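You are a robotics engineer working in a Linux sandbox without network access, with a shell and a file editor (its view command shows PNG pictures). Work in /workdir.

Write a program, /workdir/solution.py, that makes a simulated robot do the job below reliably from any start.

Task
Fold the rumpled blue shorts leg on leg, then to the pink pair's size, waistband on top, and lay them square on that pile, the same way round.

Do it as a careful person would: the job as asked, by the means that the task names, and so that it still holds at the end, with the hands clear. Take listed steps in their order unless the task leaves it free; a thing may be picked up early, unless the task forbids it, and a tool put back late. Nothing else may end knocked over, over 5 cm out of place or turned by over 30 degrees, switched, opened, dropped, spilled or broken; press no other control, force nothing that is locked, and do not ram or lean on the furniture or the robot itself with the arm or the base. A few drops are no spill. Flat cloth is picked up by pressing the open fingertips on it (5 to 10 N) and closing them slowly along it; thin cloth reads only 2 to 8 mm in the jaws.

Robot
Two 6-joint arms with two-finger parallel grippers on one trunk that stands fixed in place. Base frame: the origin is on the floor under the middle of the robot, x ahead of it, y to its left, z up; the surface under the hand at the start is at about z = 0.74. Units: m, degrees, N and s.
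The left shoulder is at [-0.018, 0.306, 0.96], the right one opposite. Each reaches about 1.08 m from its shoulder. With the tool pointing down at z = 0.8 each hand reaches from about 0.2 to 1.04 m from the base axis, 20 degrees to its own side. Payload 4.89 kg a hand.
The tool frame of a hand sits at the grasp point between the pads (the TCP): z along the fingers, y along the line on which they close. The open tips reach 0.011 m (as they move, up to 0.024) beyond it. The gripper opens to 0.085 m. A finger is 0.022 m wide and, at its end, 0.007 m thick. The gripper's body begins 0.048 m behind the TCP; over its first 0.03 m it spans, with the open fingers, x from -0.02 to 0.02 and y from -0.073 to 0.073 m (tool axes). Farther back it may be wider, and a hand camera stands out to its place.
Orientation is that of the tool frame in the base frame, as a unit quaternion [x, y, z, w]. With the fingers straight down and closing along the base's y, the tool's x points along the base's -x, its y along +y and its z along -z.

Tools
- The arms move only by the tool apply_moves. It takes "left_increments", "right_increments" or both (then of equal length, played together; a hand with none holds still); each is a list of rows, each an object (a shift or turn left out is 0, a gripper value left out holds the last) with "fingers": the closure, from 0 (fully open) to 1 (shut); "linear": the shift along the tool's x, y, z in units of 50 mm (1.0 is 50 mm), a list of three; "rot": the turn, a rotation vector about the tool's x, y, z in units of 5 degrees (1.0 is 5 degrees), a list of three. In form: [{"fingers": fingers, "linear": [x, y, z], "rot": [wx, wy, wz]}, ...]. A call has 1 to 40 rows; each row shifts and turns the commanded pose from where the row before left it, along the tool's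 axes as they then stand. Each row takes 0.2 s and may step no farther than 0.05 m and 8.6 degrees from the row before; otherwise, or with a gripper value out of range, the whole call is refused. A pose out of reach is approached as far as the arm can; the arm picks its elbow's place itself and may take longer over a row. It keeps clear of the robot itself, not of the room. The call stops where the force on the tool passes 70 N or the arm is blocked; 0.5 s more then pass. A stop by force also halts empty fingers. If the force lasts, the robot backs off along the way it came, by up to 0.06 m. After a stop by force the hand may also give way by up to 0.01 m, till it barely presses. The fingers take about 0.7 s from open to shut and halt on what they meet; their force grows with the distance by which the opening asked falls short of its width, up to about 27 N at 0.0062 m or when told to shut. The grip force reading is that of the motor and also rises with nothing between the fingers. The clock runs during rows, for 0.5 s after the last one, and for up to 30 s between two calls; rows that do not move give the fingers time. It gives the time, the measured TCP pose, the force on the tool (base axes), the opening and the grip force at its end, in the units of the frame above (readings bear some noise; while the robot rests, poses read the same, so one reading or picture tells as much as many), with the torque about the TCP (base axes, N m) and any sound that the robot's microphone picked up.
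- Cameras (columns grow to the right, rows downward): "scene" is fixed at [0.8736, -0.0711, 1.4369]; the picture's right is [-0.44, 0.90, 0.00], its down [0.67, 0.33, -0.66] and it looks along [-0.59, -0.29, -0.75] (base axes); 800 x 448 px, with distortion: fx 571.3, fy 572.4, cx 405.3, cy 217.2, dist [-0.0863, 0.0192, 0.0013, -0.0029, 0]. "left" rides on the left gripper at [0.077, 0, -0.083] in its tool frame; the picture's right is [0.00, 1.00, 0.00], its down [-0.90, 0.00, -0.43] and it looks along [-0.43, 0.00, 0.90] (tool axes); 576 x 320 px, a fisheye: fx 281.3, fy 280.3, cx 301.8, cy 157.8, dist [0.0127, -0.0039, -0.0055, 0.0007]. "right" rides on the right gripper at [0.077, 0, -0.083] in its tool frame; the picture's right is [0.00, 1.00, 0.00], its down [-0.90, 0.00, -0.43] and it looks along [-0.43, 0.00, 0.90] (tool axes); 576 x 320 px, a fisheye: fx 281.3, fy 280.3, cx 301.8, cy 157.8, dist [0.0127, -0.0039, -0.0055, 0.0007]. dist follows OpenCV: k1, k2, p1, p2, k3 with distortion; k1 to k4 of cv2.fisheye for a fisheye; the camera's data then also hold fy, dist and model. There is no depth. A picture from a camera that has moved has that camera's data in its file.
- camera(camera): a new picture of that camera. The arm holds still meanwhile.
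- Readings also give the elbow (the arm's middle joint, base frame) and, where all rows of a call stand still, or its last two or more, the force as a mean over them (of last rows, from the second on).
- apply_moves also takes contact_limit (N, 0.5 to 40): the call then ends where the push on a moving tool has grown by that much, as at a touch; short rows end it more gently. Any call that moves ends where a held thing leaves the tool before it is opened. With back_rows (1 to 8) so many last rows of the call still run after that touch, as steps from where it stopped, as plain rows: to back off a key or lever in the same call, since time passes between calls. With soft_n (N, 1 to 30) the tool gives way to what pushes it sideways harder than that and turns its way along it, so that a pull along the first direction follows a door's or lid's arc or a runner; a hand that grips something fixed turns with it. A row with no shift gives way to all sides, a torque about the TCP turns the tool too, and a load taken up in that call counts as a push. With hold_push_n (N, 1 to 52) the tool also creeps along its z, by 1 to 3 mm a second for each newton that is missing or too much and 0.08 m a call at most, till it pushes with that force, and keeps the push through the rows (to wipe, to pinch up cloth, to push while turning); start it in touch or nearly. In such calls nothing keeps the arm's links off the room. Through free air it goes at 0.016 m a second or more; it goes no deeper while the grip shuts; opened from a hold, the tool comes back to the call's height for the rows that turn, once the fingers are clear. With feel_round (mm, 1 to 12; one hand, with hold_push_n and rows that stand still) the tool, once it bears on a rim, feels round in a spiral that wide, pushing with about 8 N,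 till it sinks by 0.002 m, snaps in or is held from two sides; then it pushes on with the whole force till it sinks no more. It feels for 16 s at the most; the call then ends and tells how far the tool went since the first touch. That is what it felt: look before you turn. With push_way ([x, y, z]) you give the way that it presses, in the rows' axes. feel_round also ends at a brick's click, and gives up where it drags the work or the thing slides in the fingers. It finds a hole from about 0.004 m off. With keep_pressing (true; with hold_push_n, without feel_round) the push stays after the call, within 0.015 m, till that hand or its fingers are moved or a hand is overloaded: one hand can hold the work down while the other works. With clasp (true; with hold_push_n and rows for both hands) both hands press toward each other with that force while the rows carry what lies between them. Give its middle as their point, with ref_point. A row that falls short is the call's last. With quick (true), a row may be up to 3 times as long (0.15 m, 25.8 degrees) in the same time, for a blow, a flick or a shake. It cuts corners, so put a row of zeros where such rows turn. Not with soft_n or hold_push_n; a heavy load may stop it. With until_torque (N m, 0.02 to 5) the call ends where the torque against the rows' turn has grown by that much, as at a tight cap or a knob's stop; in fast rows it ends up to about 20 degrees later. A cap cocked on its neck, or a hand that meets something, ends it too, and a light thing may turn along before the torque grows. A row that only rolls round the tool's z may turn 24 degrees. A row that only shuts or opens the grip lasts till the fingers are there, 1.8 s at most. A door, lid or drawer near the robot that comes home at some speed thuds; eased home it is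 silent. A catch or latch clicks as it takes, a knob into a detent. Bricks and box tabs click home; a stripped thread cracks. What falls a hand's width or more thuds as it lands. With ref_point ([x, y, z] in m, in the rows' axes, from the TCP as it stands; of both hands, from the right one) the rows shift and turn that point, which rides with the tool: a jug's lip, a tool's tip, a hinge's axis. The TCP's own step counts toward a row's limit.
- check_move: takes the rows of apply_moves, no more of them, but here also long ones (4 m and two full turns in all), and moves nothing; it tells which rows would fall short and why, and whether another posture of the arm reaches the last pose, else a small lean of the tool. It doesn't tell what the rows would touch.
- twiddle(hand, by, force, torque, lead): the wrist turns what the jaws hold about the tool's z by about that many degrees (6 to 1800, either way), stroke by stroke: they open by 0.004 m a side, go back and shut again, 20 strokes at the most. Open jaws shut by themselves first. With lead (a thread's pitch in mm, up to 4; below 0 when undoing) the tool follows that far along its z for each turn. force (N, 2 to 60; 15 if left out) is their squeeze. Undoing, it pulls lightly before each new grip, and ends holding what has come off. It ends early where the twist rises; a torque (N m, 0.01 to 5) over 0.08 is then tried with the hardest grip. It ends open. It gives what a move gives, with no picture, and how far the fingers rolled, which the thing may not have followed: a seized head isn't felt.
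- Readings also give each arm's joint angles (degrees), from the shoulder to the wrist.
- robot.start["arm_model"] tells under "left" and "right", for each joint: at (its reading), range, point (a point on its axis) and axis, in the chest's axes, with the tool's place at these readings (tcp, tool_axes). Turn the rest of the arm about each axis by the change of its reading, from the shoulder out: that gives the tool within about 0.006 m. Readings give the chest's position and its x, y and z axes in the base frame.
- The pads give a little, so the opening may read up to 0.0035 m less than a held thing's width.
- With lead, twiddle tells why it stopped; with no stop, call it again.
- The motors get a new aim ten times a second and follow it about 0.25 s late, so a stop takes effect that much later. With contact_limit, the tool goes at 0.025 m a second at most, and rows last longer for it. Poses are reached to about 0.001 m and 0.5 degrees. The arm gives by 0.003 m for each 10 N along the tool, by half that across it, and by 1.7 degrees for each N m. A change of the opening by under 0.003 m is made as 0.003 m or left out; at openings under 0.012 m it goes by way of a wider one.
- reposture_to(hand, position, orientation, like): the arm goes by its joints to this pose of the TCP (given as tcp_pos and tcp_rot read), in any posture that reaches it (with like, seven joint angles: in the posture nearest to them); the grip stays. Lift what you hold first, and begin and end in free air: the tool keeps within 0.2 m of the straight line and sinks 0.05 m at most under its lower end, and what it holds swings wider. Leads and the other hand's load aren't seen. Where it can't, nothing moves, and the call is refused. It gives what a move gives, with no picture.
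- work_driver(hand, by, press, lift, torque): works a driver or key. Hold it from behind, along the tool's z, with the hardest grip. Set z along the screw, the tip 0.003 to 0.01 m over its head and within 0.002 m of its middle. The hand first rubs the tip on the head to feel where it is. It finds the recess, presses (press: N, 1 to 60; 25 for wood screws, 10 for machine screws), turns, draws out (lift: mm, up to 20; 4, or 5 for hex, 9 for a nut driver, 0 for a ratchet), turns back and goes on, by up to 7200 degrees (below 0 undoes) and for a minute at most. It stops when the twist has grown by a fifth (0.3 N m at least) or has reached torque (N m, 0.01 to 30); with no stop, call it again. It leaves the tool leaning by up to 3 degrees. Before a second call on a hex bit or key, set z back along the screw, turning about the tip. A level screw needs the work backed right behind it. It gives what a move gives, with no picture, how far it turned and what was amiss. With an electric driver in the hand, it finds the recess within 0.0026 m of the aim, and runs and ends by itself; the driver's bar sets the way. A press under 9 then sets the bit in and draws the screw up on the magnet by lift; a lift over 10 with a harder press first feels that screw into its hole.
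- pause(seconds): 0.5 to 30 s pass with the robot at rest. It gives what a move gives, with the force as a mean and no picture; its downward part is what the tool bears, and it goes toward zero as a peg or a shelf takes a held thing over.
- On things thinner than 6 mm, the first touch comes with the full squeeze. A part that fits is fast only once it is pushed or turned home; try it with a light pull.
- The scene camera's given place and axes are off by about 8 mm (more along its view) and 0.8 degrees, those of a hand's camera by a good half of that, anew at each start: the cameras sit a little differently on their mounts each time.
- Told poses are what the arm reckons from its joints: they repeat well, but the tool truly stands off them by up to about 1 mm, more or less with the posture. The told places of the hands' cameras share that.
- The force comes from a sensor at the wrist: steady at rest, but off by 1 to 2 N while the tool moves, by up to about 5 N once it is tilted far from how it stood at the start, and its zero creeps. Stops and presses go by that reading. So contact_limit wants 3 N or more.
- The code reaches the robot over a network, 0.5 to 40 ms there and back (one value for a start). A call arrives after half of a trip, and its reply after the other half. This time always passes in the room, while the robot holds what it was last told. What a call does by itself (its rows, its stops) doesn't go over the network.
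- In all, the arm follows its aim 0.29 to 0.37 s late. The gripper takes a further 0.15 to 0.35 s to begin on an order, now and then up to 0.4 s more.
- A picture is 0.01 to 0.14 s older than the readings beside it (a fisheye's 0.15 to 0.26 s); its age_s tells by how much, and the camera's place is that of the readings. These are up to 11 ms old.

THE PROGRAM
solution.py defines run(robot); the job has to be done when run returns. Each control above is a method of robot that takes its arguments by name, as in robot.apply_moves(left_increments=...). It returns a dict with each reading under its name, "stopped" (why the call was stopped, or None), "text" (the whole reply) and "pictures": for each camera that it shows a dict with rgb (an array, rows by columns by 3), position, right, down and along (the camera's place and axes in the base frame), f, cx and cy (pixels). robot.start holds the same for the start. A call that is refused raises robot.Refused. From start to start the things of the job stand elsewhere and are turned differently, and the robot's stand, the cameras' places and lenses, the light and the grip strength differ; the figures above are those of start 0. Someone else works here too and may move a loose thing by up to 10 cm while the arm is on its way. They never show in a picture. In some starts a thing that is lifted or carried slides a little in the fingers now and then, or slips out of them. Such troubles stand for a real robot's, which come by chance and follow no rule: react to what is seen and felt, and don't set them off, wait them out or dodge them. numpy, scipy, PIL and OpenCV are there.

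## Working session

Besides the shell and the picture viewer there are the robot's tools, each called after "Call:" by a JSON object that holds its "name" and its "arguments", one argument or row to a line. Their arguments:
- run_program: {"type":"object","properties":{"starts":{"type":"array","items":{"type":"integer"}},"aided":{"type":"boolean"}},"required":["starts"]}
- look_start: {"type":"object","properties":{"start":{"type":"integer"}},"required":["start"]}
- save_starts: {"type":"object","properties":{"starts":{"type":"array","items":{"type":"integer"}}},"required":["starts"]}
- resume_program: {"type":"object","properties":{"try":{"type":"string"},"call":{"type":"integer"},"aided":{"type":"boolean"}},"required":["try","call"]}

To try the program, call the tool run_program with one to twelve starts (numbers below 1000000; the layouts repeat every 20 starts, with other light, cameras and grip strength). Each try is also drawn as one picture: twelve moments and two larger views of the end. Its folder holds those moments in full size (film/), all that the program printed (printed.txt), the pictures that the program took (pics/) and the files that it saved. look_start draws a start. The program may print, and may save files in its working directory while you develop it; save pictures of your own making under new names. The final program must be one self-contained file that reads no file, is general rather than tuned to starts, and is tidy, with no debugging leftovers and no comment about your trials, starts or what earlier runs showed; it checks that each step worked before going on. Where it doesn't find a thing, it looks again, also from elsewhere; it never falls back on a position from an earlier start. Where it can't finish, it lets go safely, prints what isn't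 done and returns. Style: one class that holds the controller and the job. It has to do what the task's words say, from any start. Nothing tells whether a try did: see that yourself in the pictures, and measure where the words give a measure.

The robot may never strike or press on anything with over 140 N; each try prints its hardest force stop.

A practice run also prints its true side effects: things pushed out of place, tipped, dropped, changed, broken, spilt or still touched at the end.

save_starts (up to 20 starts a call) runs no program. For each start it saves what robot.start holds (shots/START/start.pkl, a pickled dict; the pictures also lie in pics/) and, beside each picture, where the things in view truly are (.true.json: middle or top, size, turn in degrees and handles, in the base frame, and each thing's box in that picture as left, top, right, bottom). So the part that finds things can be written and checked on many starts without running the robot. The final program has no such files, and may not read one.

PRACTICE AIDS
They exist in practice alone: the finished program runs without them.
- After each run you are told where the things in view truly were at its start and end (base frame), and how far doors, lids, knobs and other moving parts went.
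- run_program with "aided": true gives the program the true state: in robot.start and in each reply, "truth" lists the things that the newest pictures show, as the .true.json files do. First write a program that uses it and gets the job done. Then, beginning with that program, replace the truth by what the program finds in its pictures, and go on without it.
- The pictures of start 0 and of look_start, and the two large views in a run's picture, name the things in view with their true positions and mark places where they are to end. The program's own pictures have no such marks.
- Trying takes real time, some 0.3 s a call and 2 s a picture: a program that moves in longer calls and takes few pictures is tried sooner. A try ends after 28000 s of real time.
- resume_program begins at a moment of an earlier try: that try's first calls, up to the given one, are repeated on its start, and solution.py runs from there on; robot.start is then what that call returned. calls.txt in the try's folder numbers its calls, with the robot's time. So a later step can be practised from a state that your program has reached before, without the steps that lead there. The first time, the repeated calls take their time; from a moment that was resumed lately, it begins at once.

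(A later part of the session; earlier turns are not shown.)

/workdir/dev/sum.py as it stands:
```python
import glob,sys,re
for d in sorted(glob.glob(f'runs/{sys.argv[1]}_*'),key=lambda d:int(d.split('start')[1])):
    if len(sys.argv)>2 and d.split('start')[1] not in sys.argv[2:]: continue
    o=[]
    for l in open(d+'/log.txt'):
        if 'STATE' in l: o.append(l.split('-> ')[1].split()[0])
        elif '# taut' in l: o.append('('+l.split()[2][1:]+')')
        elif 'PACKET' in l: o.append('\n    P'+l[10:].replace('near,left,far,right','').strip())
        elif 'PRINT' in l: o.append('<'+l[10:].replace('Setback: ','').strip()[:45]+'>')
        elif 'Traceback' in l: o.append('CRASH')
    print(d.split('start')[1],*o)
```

Call:
{"name": "run_program", "arguments": {
  "starts": [138,338,398,158,198,238,178,218,258,87,89,91],
  "aided": true
}}

```text
start 138: the program ran to its end; ended at 270 s after 136 calls; force stops 0; side effects: none; picture: runs/040_start138/film.png
truly, at the start (base frame, m): blue shorts middle [0.738, 0.023, 0.762], its own corners (two of the hem, then the upper outer ends) [[0.735, 0.004, 0.741], [0.773, 0.111, 0.741], [0.659, 0.011, 0.778], [0.827, 0.077, 0.741]], the middle of its top edge [0.773, 0.077, 0.741], 28% lying open; folded pink shorts middle [0.722, -0.466, 0.764], turned -89.0 degrees; folded grey shorts middle [0.704, -0.481, 0.748], turned -91.0 degrees; teal miniature middle [0.705, 0.407, 0.768], turned -86.0 degrees; ribboned lid middle [0.602, 0.47, 0.769], turned 0.0 degrees
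truly, at the end (base frame, m): blue shorts middle [0.727, 0.035, 0.744], its own corners (two of the hem, then the upper outer ends) [[0.95, -0.235, 0.747], [0.947, 0.331, 0.754], [0.507, 0.214, 0.759], [0.512, -0.153, 0.762]], the middle of its top edge [0.489, 0.026, 0.749], 93% lying open; white miniature middle [0.769, 0.407, 0.768], turned -84.0 degrees; orange miniature middle [0.833, 0.407, 0.768], turned -95.0 degrees; teal miniature middle [0.705, 0.407, 0.768], turned -86.0 degrees

start 338: the program ran to its end; ended at 303 s after 163 calls; force stops 0; side effects: none; picture: runs/040_start338/film.png
truly, at the start (base frame, m): blue shorts middle [0.738, 0.023, 0.762], its own corners (two of the hem, then the upper outer ends) [[0.735, 0.004, 0.741], [0.773, 0.111, 0.741], [0.659, 0.011, 0.778], [0.827, 0.077, 0.741]], the middle of its top edge [0.773, 0.077, 0.741], 28% lying open; folded pink shorts middle [0.722, -0.466, 0.764], turned -89.0 degrees; folded grey shorts middle [0.704, -0.48, 0.748], turned -91.0 degrees; ribboned lid middle [0.602, 0.47, 0.769], turned 0.0 degrees; teal miniature middle [0.705, 0.407, 0.768], turned -86.0 degrees
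truly, at the end (base frame, m): blue shorts middle [0.758, -0.03, 0.747], its own corners (two of the hem, then the upper outer ends) [[0.565, -0.289, 0.776], [0.547, 0.248, 0.761], [0.954, 0.172, 0.745], [0.96, -0.208, 0.748]], the middle of its top edge [0.972, -0.023, 0.742], 70% lying open; folded pink shorts middle [0.722, -0.466, 0.764], turned -89.0 degrees; folded grey shorts middle [0.704, -0.48, 0.748], turned -91.0 degrees

start 398: the program ran to its end; ended at 284 s after 161 calls; force stops 0; side effects: none; picture: runs/040_start398/film.png
truly, at the start (base frame, m): blue shorts middle [0.738, 0.023, 0.762], its own corners (two of the hem, then the upper outer ends) [[0.735, 0.004, 0.741], [0.773, 0.111, 0.741], [0.659, 0.011, 0.778], [0.827, 0.077, 0.741]], the middle of its top edge [0.773, 0.077, 0.741], 28% lying open; folded pink shorts middle [0.722, -0.466, 0.764], turned -89.0 degrees; folded grey shorts middle [0.704, -0.481, 0.748], turned -91.0 degrees; ribboned lid middle [0.602, 0.47, 0.769], turned 0.0 degrees; teal miniature middle [0.705, 0.407, 0.768], turned -86.0 degrees; white miniature middle [0.769, 0.407, 0.768], turned -84.0 degrees; purple miniature middle [0.705, 0.471, 0.768], turned -91.0 degrees
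truly, at the end (base frame, m): blue shorts middle [0.725, -0.039, 0.748], its own corners (two of the hem, then the upper outer ends) [[0.54, -0.207, 0.768], [0.545, 0.232, 0.758], [0.93, 0.137, 0.745], [0.903, -0.201, 0.757]], the middle of its top edge [0.959, -0.056, 0.742], 67% lying open; white miniature middle [0.769, 0.407, 0.768], turned -84.0 degrees; orange miniature middle [0.833, 0.407, 0.768], turned -95.0 degrees; teal miniature middle [0.705, 0.407, 0.768], turned -86.0 degrees

start 158: the program ran to its end; ended at 268 s after 134 calls; force stops 0; side effects: none; picture: runs/040_start158/film.png
truly, at the start (base frame, m): blue shorts middle [0.738, 0.023, 0.762], its own corners (two of the hem, then the upper outer ends) [[0.735, 0.004, 0.741], [0.773, 0.111, 0.741], [0.659, 0.011, 0.778], [0.827, 0.077, 0.741]], the middle of its top edge [0.773, 0.077, 0.741], 28% lying open; folded pink shorts middle [0.722, -0.466, 0.764], turned -89.0 degrees; folded grey shorts middle [0.704, -0.481, 0.748], turned -91.0 degrees; teal miniature middle [0.705, 0.407, 0.768], turned -86.0 degrees; ribboned lid middle [0.602, 0.47, 0.769], turned 0.0 degrees; white miniature middle [0.769, 0.407, 0.768], turned -84.0 degrees
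truly, at the end (base frame, m): blue shorts middle [0.717, 0.018, 0.747], its own corners (two of the hem, then the upper outer ends) [[0.91, -0.199, 0.745], [0.971, 0.243, 0.742], [0.519, 0.221, 0.761], [0.524, -0.131, 0.763]], the middle of its top edge [0.482, 0.031, 0.756], 84% lying open; white miniature middle [0.769, 0.407, 0.768], turned -84.0 degrees; orange miniature middle [0.833, 0.407, 0.768], turned -95.0 degrees; teal miniature middle [0.705, 0.407, 0.768], turned -86.0 degrees

start 198: the program ran to its end; ended at 267 s after 142 calls; force stops 0; side effects: none; picture: runs/040_start198/film.png
truly, at the start (base frame, m): blue shorts middle [0.738, 0.023, 0.762], its own corners (two of the hem, then the upper outer ends) [[0.735, 0.004, 0.741], [0.773, 0.111, 0.741], [0.659, 0.011, 0.778], [0.827, 0.077, 0.741]], the middle of its top edge [0.773, 0.077, 0.741], 28% lying open; teal miniature middle [0.705, 0.407, 0.768], turned -86.0 degrees; white miniature middle [0.769, 0.407, 0.768], turned -84.0 degrees; ribboned lid middle [0.602, 0.47, 0.769], turned 0.0 degrees; folded pink shorts middle [0.722, -0.466, 0.764], turned -89.0 degrees; purple miniature middle [0.705, 0.471, 0.768], turned -91.0 degrees; folded grey shorts middle [0.704, -0.481, 0.748], turned -91.0 degrees; orange miniature middle [0.833, 0.407, 0.768], turned -95.0 degrees; red miniature middle [0.769, 0.471, 0.768], turned -89.0 degrees
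truly, at the end (base frame, m): blue shorts middle [0.723, -0.033, 0.747], its own corners (two of the hem, then the upper outer ends) [[0.579, -0.232, 0.745], [0.542, 0.234, 0.768], [0.931, 0.148, 0.744], [0.933, -0.205, 0.75]], the middle of its top edge [0.944, -0.031, 0.745], 72% lying open; white miniature middle [0.769, 0.407, 0.768], turned -84.0 degrees; teal miniature middle [0.705, 0.407, 0.768], turned -86.0 degrees; orange miniature middle [0.833, 0.407, 0.768], turned -95.0 degrees; red miniature middle [0.769, 0.471, 0.768], turned -89.0 degrees; purple miniature middle [0.705, 0.471, 0.768], turned -91.0 degrees; blue miniature middle [0.833, 0.471, 0.768], turned -87.0 degrees; ribboned lid middle [0.602, 0.47, 0.769], turned 0.0 degrees; pink miniature middle [0.769, 0.535, 0.768], turned -94.0 degrees; yellow miniature middle [0.705, 0.535, 0.768], turned -96.0 degrees

start 238: the program ran to its end; ended at 288 s after 137 calls; force stops 0; side effects: none; picture: runs/040_start238/film.png
truly, at the start (base frame, m): blue shorts middle [0.738, 0.023, 0.762], its own corners (two of the hem, then the upper outer ends) [[0.735, 0.004, 0.741], [0.773, 0.111, 0.741], [0.659, 0.011, 0.778], [0.827, 0.077, 0.741]], the middle of its top edge [0.773, 0.077, 0.741], 28% lying open; teal miniature middle [0.705, 0.407, 0.768], turned -86.0 degrees; white miniature middle [0.769, 0.407, 0.768], turned -84.0 degrees; folded pink shorts middle [0.722, -0.466, 0.764], turned -89.0 degrees; folded grey shorts middle [0.704, -0.481, 0.748], turned -91.0 degrees; ribboned lid middle [0.602, 0.47, 0.769], turned 0.0 degrees; orange miniature middle [0.833, 0.407, 0.768], turned -95.0 degrees; purple miniature middle [0.705, 0.471, 0.768],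 turned -91.0 degrees; red miniature middle [0.769, 0.471, 0.768], turned -89.0 degrees; blue miniature middle [0.833, 0.471, 0.768], turned -87.0 degrees; yellow miniature middle [0.705, 0.535, 0.768], turned -96.0 degrees; pink miniature middle [0.769, 0.535, 0.768], turned -94.0 degrees; green miniature middle [0.833, 0.535, 0.768], turned -92.0 degrees
truly, at the end (base frame, m): blue shorts middle [0.748, 0.025, 0.745], its own corners (two of the hem, then the upper outer ends) [[0.971, -0.24, 0.741], [0.95, 0.209, 0.743], [0.539, 0.214, 0.759], [0.523, -0.154, 0.762]], the middle of its top edge [0.518, 0.025, 0.755], 89% lying open; white miniature middle [0.769, 0.407, 0.768], turned -84.0 degrees; orange miniature middle [0.833, 0.407, 0.768], turned -95.0 degrees; teal miniature middle [0.705, 0.407, 0.768], turned -86.0 degrees

start 178: the program ran to its end; ended at 279 s after 132 calls; force stops 0; side effects: none; picture: runs/040_start178/film.png
truly, at the start (base frame, m): blue shorts middle [0.738, 0.023, 0.762], its own corners (two of the hem, then the upper outer ends) [[0.735, 0.004, 0.741], [0.773, 0.111, 0.741], [0.659, 0.011, 0.778], [0.827, 0.077, 0.741]], the middle of its top edge [0.773, 0.077, 0.741], 28% lying open; folded pink shorts middle [0.722, -0.466, 0.764], turned -89.0 degrees; folded grey shorts middle [0.704, -0.481, 0.748], turned -91.0 degrees; teal miniature middle [0.705, 0.407, 0.768], turned -86.0 degrees; ribboned lid middle [0.602, 0.47, 0.769], turned 0.0 degrees
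truly, at the end (base frame, m): blue shorts middle [0.753, -0.007, 0.747], its own corners (two of the hem, then the upper outer ends) [[0.568, -0.267, 0.76], [0.559, 0.264, 0.77], [0.944, 0.193, 0.744], [0.959, -0.19, 0.749]], the middle of its top edge [0.963, -0.001, 0.742], 68% lying open; white miniature middle [0.769, 0.407, 0.768], turned -84.0 degrees; orange miniature middle [0.833, 0.407, 0.768], turned -95.0 degrees; teal miniature middle [0.705, 0.407, 0.768], turned -86.0 degrees

start 218: the program ran to its end; ended at 261 s after 130 calls; force stops 0; side effects: none; picture: runs/040_start218/film.png
truly, at the start (base frame, m): blue shorts middle [0.738, 0.023, 0.762], its own corners (two of the hem, then the upper outer ends) [[0.735, 0.004, 0.741], [0.773, 0.111, 0.741], [0.659, 0.011, 0.778], [0.827, 0.077, 0.741]], the middle of its top edge [0.773, 0.077, 0.741], 28% lying open; folded pink shorts middle [0.722, -0.466, 0.764], turned -89.0 degrees; folded grey shorts middle [0.704, -0.481, 0.748], turned -91.0 degrees
truly, at the end (base frame, m): blue shorts middle [0.729, 0.033, 0.744], its own corners (two of the hem, then the upper outer ends) [[0.976, -0.253, 0.744], [0.951, 0.339, 0.749], [0.524, 0.21, 0.771], [0.52, -0.157, 0.758]], the middle of its top edge [0.498, 0.028, 0.756], 93% lying open; white miniature middle [0.769, 0.407, 0.768], turned -84.0 degrees; orange miniature middle [0.833, 0.407, 0.768], turned -95.0 degrees; teal miniature middle [0.705, 0.407, 0.768], turned -86.0 degrees

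start 258: the program ran to its end; ended at 261 s after 135 calls; force stops 0; side effects: none; picture: runs/040_start258/film.png
truly, at the start (base frame, m): blue shorts middle [0.738, 0.023, 0.762], its own corners (two of the hem, then the upper outer ends) [[0.735, 0.004, 0.741], [0.773, 0.111, 0.741], [0.659, 0.011, 0.778], [0.827, 0.077, 0.741]], the middle of its top edge [0.773, 0.077, 0.741], 28% lying open; teal miniature middle [0.705, 0.407, 0.768], turned -86.0 degrees; ribboned lid middle [0.602, 0.47, 0.769], turned 0.0 degrees; white miniature middle [0.769, 0.407, 0.768], turned -84.0 degrees; purple miniature middle [0.705, 0.471, 0.768], turned -91.0 degrees; folded pink shorts middle [0.722, -0.466, 0.764], turned -89.0 degrees; folded grey shorts middle [0.704, -0.481, 0.748], turned -91.0 degrees; red miniature middle [0.769, 0.471, 0.768], turned -89.0 degrees; orange miniature middle [0.833, 0.407, 0.768], turned -95.0 degrees; yellow miniature middle [0.705, 0.535, 0.768], turned -96.0 degrees; blue miniature middle [0.833, 0.471, 0.768], turned -87.0 degrees; pink miniature middle [0.769, 0.535, 0.768], turned -94.0 degrees; green miniature middle [0.833, 0.535, 0.768], turned -92.0 degrees
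truly, at the end (base frame, m): blue shorts middle [0.728, 0.024, 0.744], its own corners (two of the hem, then the upper outer ends) [[0.966, -0.24, 0.741], [0.961, 0.298, 0.748], [0.515, 0.214, 0.765], [0.506, -0.156, 0.761]], the middle of its top edge [0.492, 0.025, 0.758], 92% lying open; white miniature middle [0.769, 0.407, 0.768], turned -84.0 degrees; orange miniature middle [0.833, 0.407, 0.768], turned -95.0 degrees; teal miniature middle [0.705, 0.407, 0.768], turned -86.0 degrees

start 87: the program ran to its end; ended at 250 s after 116 calls; force stops 0; side effects: none; picture: runs/040_start87/film.png
truly, at the start (base frame, m): blue shorts middle [0.664, 0.021, 0.762], its own corners (two of the hem, then the upper outer ends) [[0.653, 0.005, 0.741], [0.731, 0.088, 0.741], [0.587, 0.042, 0.778], [0.767, 0.034, 0.741]], the middle of its top edge [0.717, 0.056, 0.741], 28% lying open; folded pink shorts middle [0.622, -0.466, 0.764], turned -89.0 degrees; folded grey shorts middle [0.604, -0.481, 0.748], turned -91.0 degrees; white miniature middle [0.669, 0.407, 0.768], turned -84.0 degrees; teal miniature middle [0.605, 0.407, 0.768], turned -86.0 degrees; orange miniature middle [0.733, 0.407, 0.768], turned -95.0 degrees; red miniature middle [0.669, 0.471, 0.768], turned -89.0 degrees; purple miniature middle [0.605, 0.471, 0.768], turned -91.0 degrees; blue miniature middle [0.733, 0.471, 0.768], turned -87.0 degrees; ribboned lid middle [0.502, 0.47, 0.769], turned 0.0 degrees; pink miniature middle [0.669, 0.535, 0.768], turned -94.0 degrees; yellow miniature middle [0.605, 0.535, 0.768], turned -96.0 degrees; green miniature middle [0.733, 0.535, 0.768], turned -92.0 degrees
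truly, at the end (base frame, m): blue shorts middle [0.654, 0.007, 0.749], its own corners (two of the hem, then the upper outer ends) [[0.656, 0.305, 0.741], [0.838, -0.004, 0.742], [0.522, -0.237, 0.751], [0.78, -0.113, 0.766]], the middle of its top edge [0.694, -0.167, 0.749], 56% lying open; white miniature middle [0.669, 0.407, 0.768], turned -84.0 degrees; orange miniature middle [0.733, 0.407, 0.768], turned -95.0 degrees; teal miniature middle [0.605, 0.407, 0.768], turned -86.0 degrees

start 89: the program ran to its end; ended at 273 s after 129 calls; force stops 0; side effects: none; picture: runs/040_start89/film.png
truly, at the start (base frame, m): blue shorts middle [0.622, 0.051, 0.762], its own corners (two of the hem, then the upper outer ends) [[0.622, 0.031, 0.741], [0.645, 0.142, 0.741], [0.546, 0.028, 0.778], [0.703, 0.115, 0.741]], the middle of its top edge [0.649, 0.108, 0.741], 28% lying open; white miniature middle [0.619, 0.457, 0.768], turned -84.0 degrees; orange miniature middle [0.683, 0.457, 0.768], turned -95.0 degrees; teal miniature middle [0.555, 0.457, 0.768], turned -86.0 degrees; red miniature middle [0.619, 0.521, 0.768], turned -89.0 degrees; blue miniature middle [0.683, 0.521, 0.768], turned -87.0 degrees; purple miniature middle [0.555, 0.521, 0.768], turned -91.0 degrees; pink miniature middle [0.619, 0.585, 0.768], turned -94.0 degrees; green miniature middle [0.683, 0.585, 0.768], turned -92.0 degrees; ribboned lid middle [0.452, 0.52, 0.769], turned 0.0 degrees; yellow miniature middle [0.555, 0.585, 0.768], turned -96.0 degrees; folded pink shorts middle [0.572, -0.416, 0.764], turned -89.0 degrees; folded grey shorts middle [0.554, -0.431, 0.748], turned -91.0 degrees
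truly, at the end (base frame, m): blue shorts middle [0.597, 0.075, 0.745], its own corners (two of the hem, then the upper outer ends) [[0.81, -0.2, 0.741], [0.832, 0.362, 0.743], [0.373, 0.258, 0.756], [0.382, -0.073, 0.76]], the middle of its top edge [0.364, 0.066, 0.75], 91% lying open; white miniature middle [0.619, 0.457, 0.768], turned -84.0 degrees; orange miniature middle [0.683, 0.457, 0.768], turned -95.0 degrees; teal miniature middle [0.555, 0.457, 0.768], turned -86.0 degrees

start 91: the program ran to its end; ended at 299 s after 139 calls; force stops 0; side effects: none; picture: runs/040_start91/film.png
truly, at the start (base frame, m): blue shorts middle [0.576, -0.175, 0.762], its own corners (two of the hem, then the upper outer ends) [[0.568, -0.193, 0.741], [0.632, -0.099, 0.741], [0.497, -0.167, 0.778], [0.676, -0.146, 0.741]], the middle of its top edge [0.624, -0.132, 0.741], 28% lying open; folded pink shorts middle [0.572, -0.666, 0.764], turned -89.0 degrees; folded grey shorts middle [0.554, -0.681, 0.748], turned -91.0 degrees; teal miniature middle [0.555, 0.207, 0.768], turned -86.0 degrees; ribboned lid middle [0.452, 0.27, 0.769], turned 0.0 degrees; white miniature middle [0.619, 0.207, 0.768], turned -84.0 degrees; purple miniature middle [0.555, 0.271, 0.768], turned -91.0 degrees; orange miniature middle [0.683, 0.207, 0.768], turned -95.0 degrees; red miniature middle [0.619, 0.271, 0.768], turned -89.0 degrees
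truly, at the end (base frame, m): blue shorts middle [0.557, -0.656, 0.784], its own corners (two of the hem, then the upper outer ends) [[0.654, -0.789, 0.782], [0.619, -0.813, 0.785], [0.681, -0.719, 0.811], [0.694, -0.706, 0.777]], the middle of its top edge [0.709, -0.55, 0.786], 30% lying open; folded pink shorts middle [0.573, -0.668, 0.764], turned -90.0 degrees; ribboned lid middle [0.452, 0.27, 0.769], turned 0.0 degrees; folded grey shorts middle [0.555, -0.665, 0.748], turned -92.0 degrees; purple miniature middle [0.555, 0.271, 0.768], turned -91.0 degrees; yellow miniature middle [0.555, 0.335, 0.768], turned -96.0 degrees; teal miniature middle [0.555, 0.207, 0.768], turned -86.0 degrees; red miniature middle [0.619, 0.271, 0.768], turned -89.0 degrees; pink miniature middle [0.619, 0.335, 0.768], turned -94.0 degrees; white miniature middle [0.619, 0.207, 0.768], turned -84.0 degrees
```

```bash
cd /workdir; python3 dev/sum.py 040; SZ=200 COLS=8 python3 dev/rows.py 040 138 338 398 158 198 238 178 218 258; cat dev/rows.py
```

```text
87 <var E> heap (.308) waist (.338) flat strip 
    P0.93  [ 4. 14.  8.  0.] size [0.282 0.316] apart 0.0051 creases 30 t 175.9 heap (.466) <Not done: the blue shorts do not lie neatly f> heap
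89 <var F> heap (.316) waist (.309) waist (.303) waist (.659) waist (.313) waist (.309) <Not done: the blue shorts do not lie neatly f> waist
91 <var E> heap (.315) waist (.303) waist (.598) waist (.320) flat strip strip 
    P0.54  [2. 0. 4. 0.] size [0.274 0.298] apart 0.0060 creases 45 t 284.8 
    P0.80  [ 1. -5.  5.  9.] size [0.274 0.302] apart 0.0096 creases 49 t 298.8 <Done: the blue shorts lie neatly folded on th>
138 <var D> heap (.317) waist (.327) waist (.616) waist (.334) flat (.625) waist (.325) <Not done: the blue shorts do not lie neatly f> flat
158 <var E> heap (.324) waist (.283) waist (.627) waist (.316) heap (.601) waist (.325) <Not done: the blue shorts do not lie neatly f> waist
178 <var F> heap (.298) waist (.338) waist (.320) flat (.664) waist (.333) flat (.651) <Not done: the blue shorts do not lie neatly f> waist
198 <var E> heap (.314) waist (.336) waist (.304) waist (.641) waist (.326) waist (.536) <Not done: the blue shorts do not lie neatly f> waist
218 <var F> heap (.309) waist (.332) flat (.663) waist (.330) flat (.661) waist (.328) <Not done: the blue shorts do not lie neatly f> flat
238 <var E> heap (.315) waist (.329) flat (.620) waist (.333) flat (.632) waist (.332) <Not done: the blue shorts do not lie neatly f> flat
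258 <var F> heap (.314) waist (.330) flat (.647) waist (.324) flat (.615) waist (.328) <Not done: the blue shorts do not lie neatly f> flat
338 <var D> heap (.309) waist (.331) waist (.645) heap (.625) waist (.330) flat (.653) <Not done: the blue shorts do not lie neatly f> waist
398 <var D> heap (.312) waist (.294) waist (.642) heap (.622) waist (.302) heap (.580) <Not done: the blue shorts do not lie neatly f> heap
import cv2,glob,sys,numpy as np,os
n=sys.argv[1];sz=int(os.environ.get('SZ',190));pat=os.environ.get('PAT','v*');cols=int(os.environ.get('COLS',0))
ds=[f'runs/{n}_start{s}' for s in sys.argv[2:]] or sorted(glob.glob(f'runs/{n}_*'),key=lambda d:int(d.split('start')[1]))
rows=[]
for d in ds:
    r=[cv2.resize(cv2.imread(f),(sz,sz),interpolation=cv2.INTER_AREA if sz<300 else cv2.INTER_CUBIC) for f in sorted(sum([glob.glob(d+f'/{p}.png') for p in pat.split(',')],[]))]
    for i in (r if cols else r[:1]): cv2.putText(i,d.split('start')[1],(3,16),0,.55,(0,0,255),2)
    if r: rows.append(r)
if cols: a=sum(rows,[]);rows=[a[i:i+cols] for i in range(0,len(a),cols)]
rows=[np.hstack(r) for r in rows];W=max(r.shape[1] for r in rows)
cv2.imwrite(os.environ.get('OUT','dev/m1.png'),np.vstack([np.pad(r,((0,0),(0,W-r.shape[1]),(0,0))) for r in rows]))
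```

View /workdir/dev/m1.png

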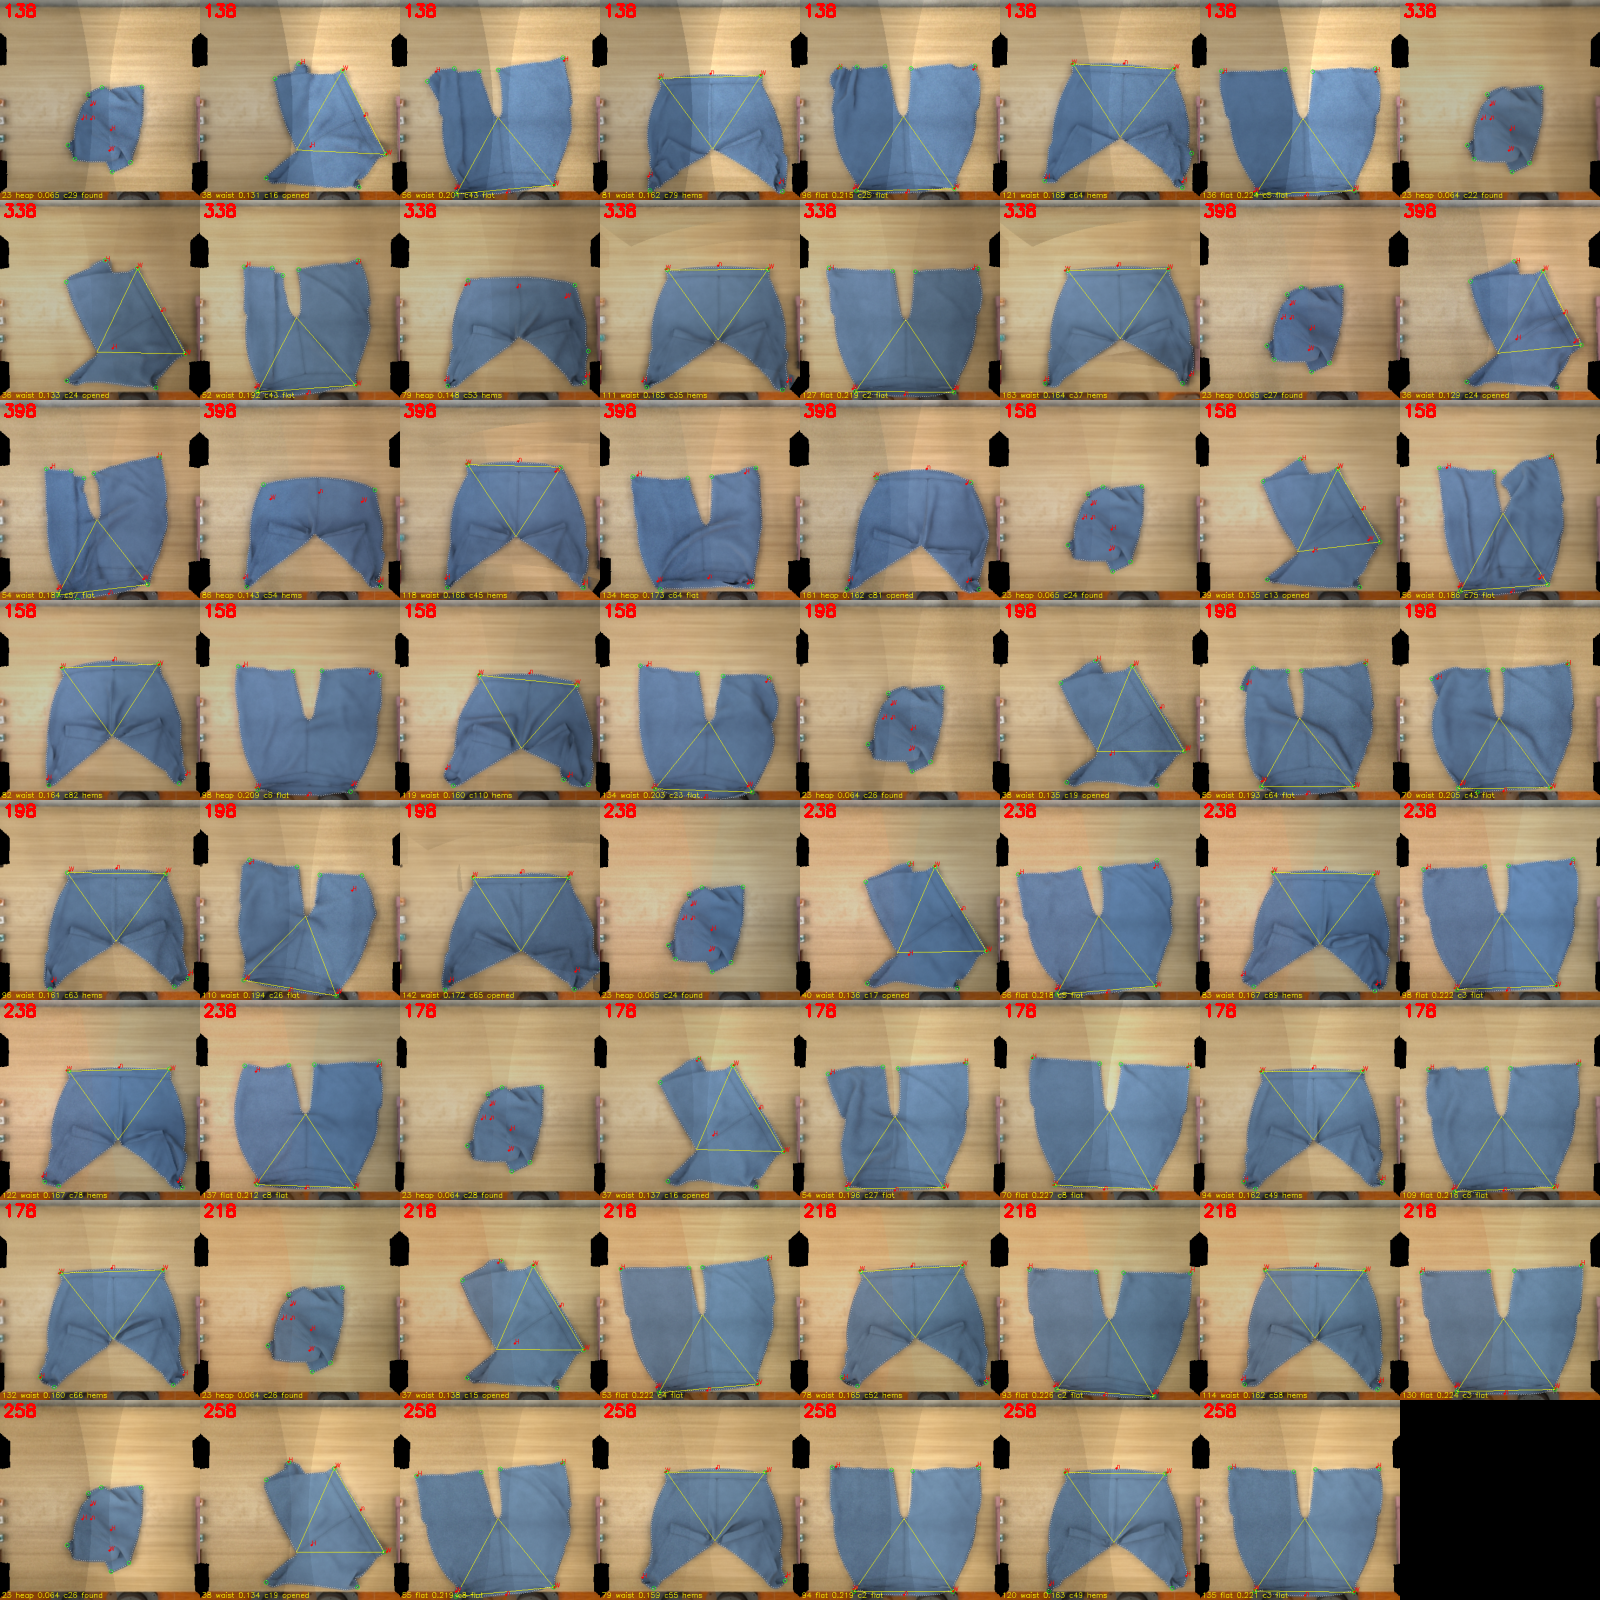

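```bash
cd /workdir; SZ=220 COLS=8 python3 dev/rows.py 040 87 89 91; grep -v '^    T' runs/040_start218/log.txt | sed -n 24,70p | cut -c1-260
```

```text
[20 t=22 r=32] left=9 right=9 quick=True | l [0.793, 0.277, 1.18] F[-1.7, 0.2, 0.0] w85.2 g0 | r [0.792, -0.189, 1.179] F[-0.6, -0.9, -0.6] w85.2 g0
[21 t=23 r=33] seconds=0.5
[22] camera camera=left
[23] camera camera=right
  # STATE found -> heap t 23 area 0.064 creases 26 [146, 110, 133, 110, 104] None None
[24 t=27 r=39] left=12 right=12 quick=True | l [0.598, -0.008, 0.866] F[-0.1, 0.0, 0.2] w40.4 g0 | r [0.876, -0.097, 0.865] F[0.0, -0.1, 0.1] w39.6 g0
[25 t=29 r=45] left=5 right=5 | l [0.599, -0.007, 0.766] F[-0.5, -0.1, 1.2] w40.4 g0 | r [0.876, -0.097, 0.768] F[-0.1, 0.3, 4.8] w40.0 g0
[26 t=30 r=59] left=4 right=4 hold_push_n=7 | l [0.6, -0.007, 0.765] F[-1.3, 0.5, 6.8] w40.4 g0 | r [0.877, -0.097, 0.767] F[-0.3, 0.1, 7.4] w40.0 g1
[27 t=41 r=169] left=15 right=15 | l [0.599, -0.007, 0.783] F[0.4, 0.0, -0.3] w4.0 g3 | r [0.876, -0.097, 0.785] F[-0.8, 0.2, -0.6] w6.0 g15
[28 t=42 r=184] left=2 | l [0.599, -0.007, 0.783] F[0.1, 0.4, -0.2] w2.4 g22
[29 t=47 r=238] left=19 right=19 | l [0.671, 0.143, 1.293] F[-0.8, -0.7, -1.6] w2.4 g22 | r [0.669, -0.142, 1.292] F[0.6, 0.7, -1.3] w5.6 g14
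[30 t=48 r=246] left=1 right=1 | l [0.67, 0.155, 1.293] F[-0.4, -2.7, -0.7] w2.4 g22 | r [0.671, -0.155, 1.293] F[0.3, 2.5, -1.6] w5.6 g15
[31 t=51 r=286] left=11 right=11 quick=True | l [0.54, 0.148, 0.776] F[0.1, -0.2, 0.0] w2.4 g22 | r [0.539, -0.147, 0.777] F[0.6, -0.6, 2.9] w4.8 g22
[32 t=53 r=298] left=1 right=1 | l [0.54, 0.148, 0.775] F[-0.9, -0.4, -0.7] w44.8 g0 | r [0.54, -0.147, 0.776] F[0.3, -0.3, 0.1] w44.8 g0
[33 t=54 r=314] left=3 right=3 | l [0.539, 0.148, 0.875] F[-0.9, -0.3, -0.7] w44.8 g0 | r [0.539, -0.147, 0.875] F[0.2, -0.1, -0.6] w44.8 g0
  # taut 0.309 narrow
[34 t=58 r=319] left=18 right=18 quick=True | l [0.793, 0.277, 1.179] F[-1.7, -0.2, 0.0] w84.8 g0 | r [0.793, -0.188, 1.18] F[-0.4, -0.3, -0.5] w84.8 g0
[35 t=60 r=321] seconds=0.5
[36] camera camera=left
[37] camera camera=right
  # STATE opened -> waist t 60 area 0.138 creases 15 [82, 109, 106, 132, 127, 87] [0.363 0.276 0.008] BACK
[38 t=64 r=330] left=14 right=14 quick=True | l [0.934, -0.079, 0.868] F[-0.4, 0.2, 0.3] w40.8 g0 | r [0.672, -0.242, 0.865] F[0.7, -0.4, 0.1] w40.4 g0
[39 t=66 r=342] left=5 right=5 | l [0.936, -0.08, 0.768] F[-1.8, -0.1, 1.9] w40.8 g0 | r [0.673, -0.242, 0.766] F[1.0, -0.6, 2.6] w40.4 g1
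[40 t=68 r=358] left=4 right=4 hold_push_n=7 | l [0.937, -0.08, 0.768] F[-2.8, -0.4, 5.1] w40.8 g0 | r [0.673, -0.242, 0.766] F[0.1, -0.9, 6.1] w40.8 g0
[41 t=75 r=449] left=15 right=15 | l [0.936, -0.08, 0.785] F[-1.8, -0.5, -0.8] w4.4 g22 | r [0.673, -0.242, 0.784] F[0.4, -0.3, -0.2] w9.6 g19
[42 t=80 r=499] left=20 right=20 | l [0.67, 0.19, 1.292] F[-1.1, -0.8, -1.4] w4.0 g22 | r [0.672, -0.129, 1.293] F[-0.1, 0.1, -1.5] w9.6 g19
[43 t=82 r=514] left=1 right=1 | l [0.67, 0.19, 1.293] F[-1.3, -0.7, -1.7] w4.0 g21 | r [0.67, -0.132, 1.293] F[0.3, 0.4, -1.3] w9.6 g19
[44 t=83 r=521] left=1 right=1 | l [0.67, 0.193, 1.293] F[-1.6, -1.2, -2.0] w4.0 g22 | r [0.67, -0.135, 1.293] F[0.0, 1.8, -1.3] w9.6 g20
[45 t=84 r=528] left=1 right=1 | l [0.67, 0.196, 1.294] F[-1.5, -4.6, -1.6] w4.0 g22 | r [0.67, -0.138, 1.294] F[-0.1, 4.4, -1.2] w9.6 g19
[46 t=87 r=557] left=10 right=10 quick=True | l [0.544, 0.197, 0.777] F[-0.2, -7.9, 4.3] w3.6 g21 | r [0.541, -0.14, 0.775] F[0.9, 7.0, 0.1] w9.6 g20
[47 t=88 r=565] left=1 right=1 | l [0.543, 0.194, 0.776] F[0.1, -2.4, 4.0] w3.6 g22 | r [0.541, -0.139, 0.775] F[0.2, 3.0, -0.1] w9.6 g19
[48 t=91 r=587] left=1 right=1 | l [0.544, 0.194, 0.777] F[-1.7, -0.2, -0.2] w44.8 g0 | r [0.541, -0.139, 0.774] F[0.1, 0.2, -0.3] w45.6 g0
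[49 t=92 r=597] left=3 right=3 | l [0.543, 0.195, 0.874] F[-1.9, 0.1, 0.0] w44.8 g0 | r [0.541, -0.139, 0.875] F[0.1, -0.1, -0.7] w45.6 g0
  # taut 0.332 waist
[50 t=96 r=608] left=18 right=18 quick=True | l [0.793, 0.278, 1.18] F[-1.8, -0.1, -0.3] w84.8 g0 | r [0.795, -0.187, 1.178] F[-0.5, -0.3, -0.9] w85.2 g0
[51 t=98 r=609] seconds=0.5
[52] camera camera=left
[53] camera camera=right
  # STATE laid flat -> flat t 98 area 0.222 creases 4 [106, 99, 93, 108, 93, 97] [0.365 0.272 0.008] FRONT
[54 t=102 r=619] left=5 right=5 quick=True | l [0.945, 0.321, 0.865] F[-1.2, -0.2, 0.0] w40.4 g0 | r [0.979, -0.187, 0.867] F[0.5, -0.4, -0.3] w40.0 g0
[55 t=104 r=626] left=5 right=5 | l [0.946, 0.322, 0.766] F[-1.2, 0.2, 0.2] w40.4 g0 | r [0.978, -0.186, 0.769] F[0.4, 0.0, 0.2] w40.0 g0
[56 t=106 r=637] left=4 right=4 hold_push_n=7 | l [0.946, 0.322, 0.765] F[-1.7, 0.6, 7.5] w40.8 g1 | r [0.98, -0.187, 0.766] F[-1.1, 0.5, 8.3] w40.4 g1
[57 t=115 r=724] left=15 right=15 | l [0.946, 0.322, 0.781] F[-0.7, 0.0, -0.1] w2.8 g6 | r [0.98, -0.187, 0.783] F[0.3, 0.0, -0.7] w3.6 g6
[58 t=117 r=735] left=2 right=2 | l [0.946, 0.322, 0.781] F[-0.9, -0.1, -0.3] w2.4 g22 | r [0.98, -0.187, 0.783] F[0.6, -0.1, -0.8] w2.0 g22
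[59 t=121 r=767] left=20 right=20 | l [0.669, 0.234, 1.293] F[-1.2, -0.1, -1.1] w2.4 g22 | r [0.669, -0.274, 1.292] F[0.1, 0.3, -1.4] w2.0 g22
[60 t=122 r=773] left=1 right=1 | l [0.671, 0.233, 1.293] F[-1.1, 0.3, -1.5] w2.4 g22 | r [0.67, -0.301, 1.294] F[0.0, 0.3, -1.1] w2.0 g22
[61 t=123 r=778] left=1 right=1 | l [0.67, 0.233, 1.293] F[-1.1, -0.5, -1.5] w2.4 g22 | r [0.67, -0.326, 1.293] F[0.0, 0.7, -1.2] w2.0 g21
```

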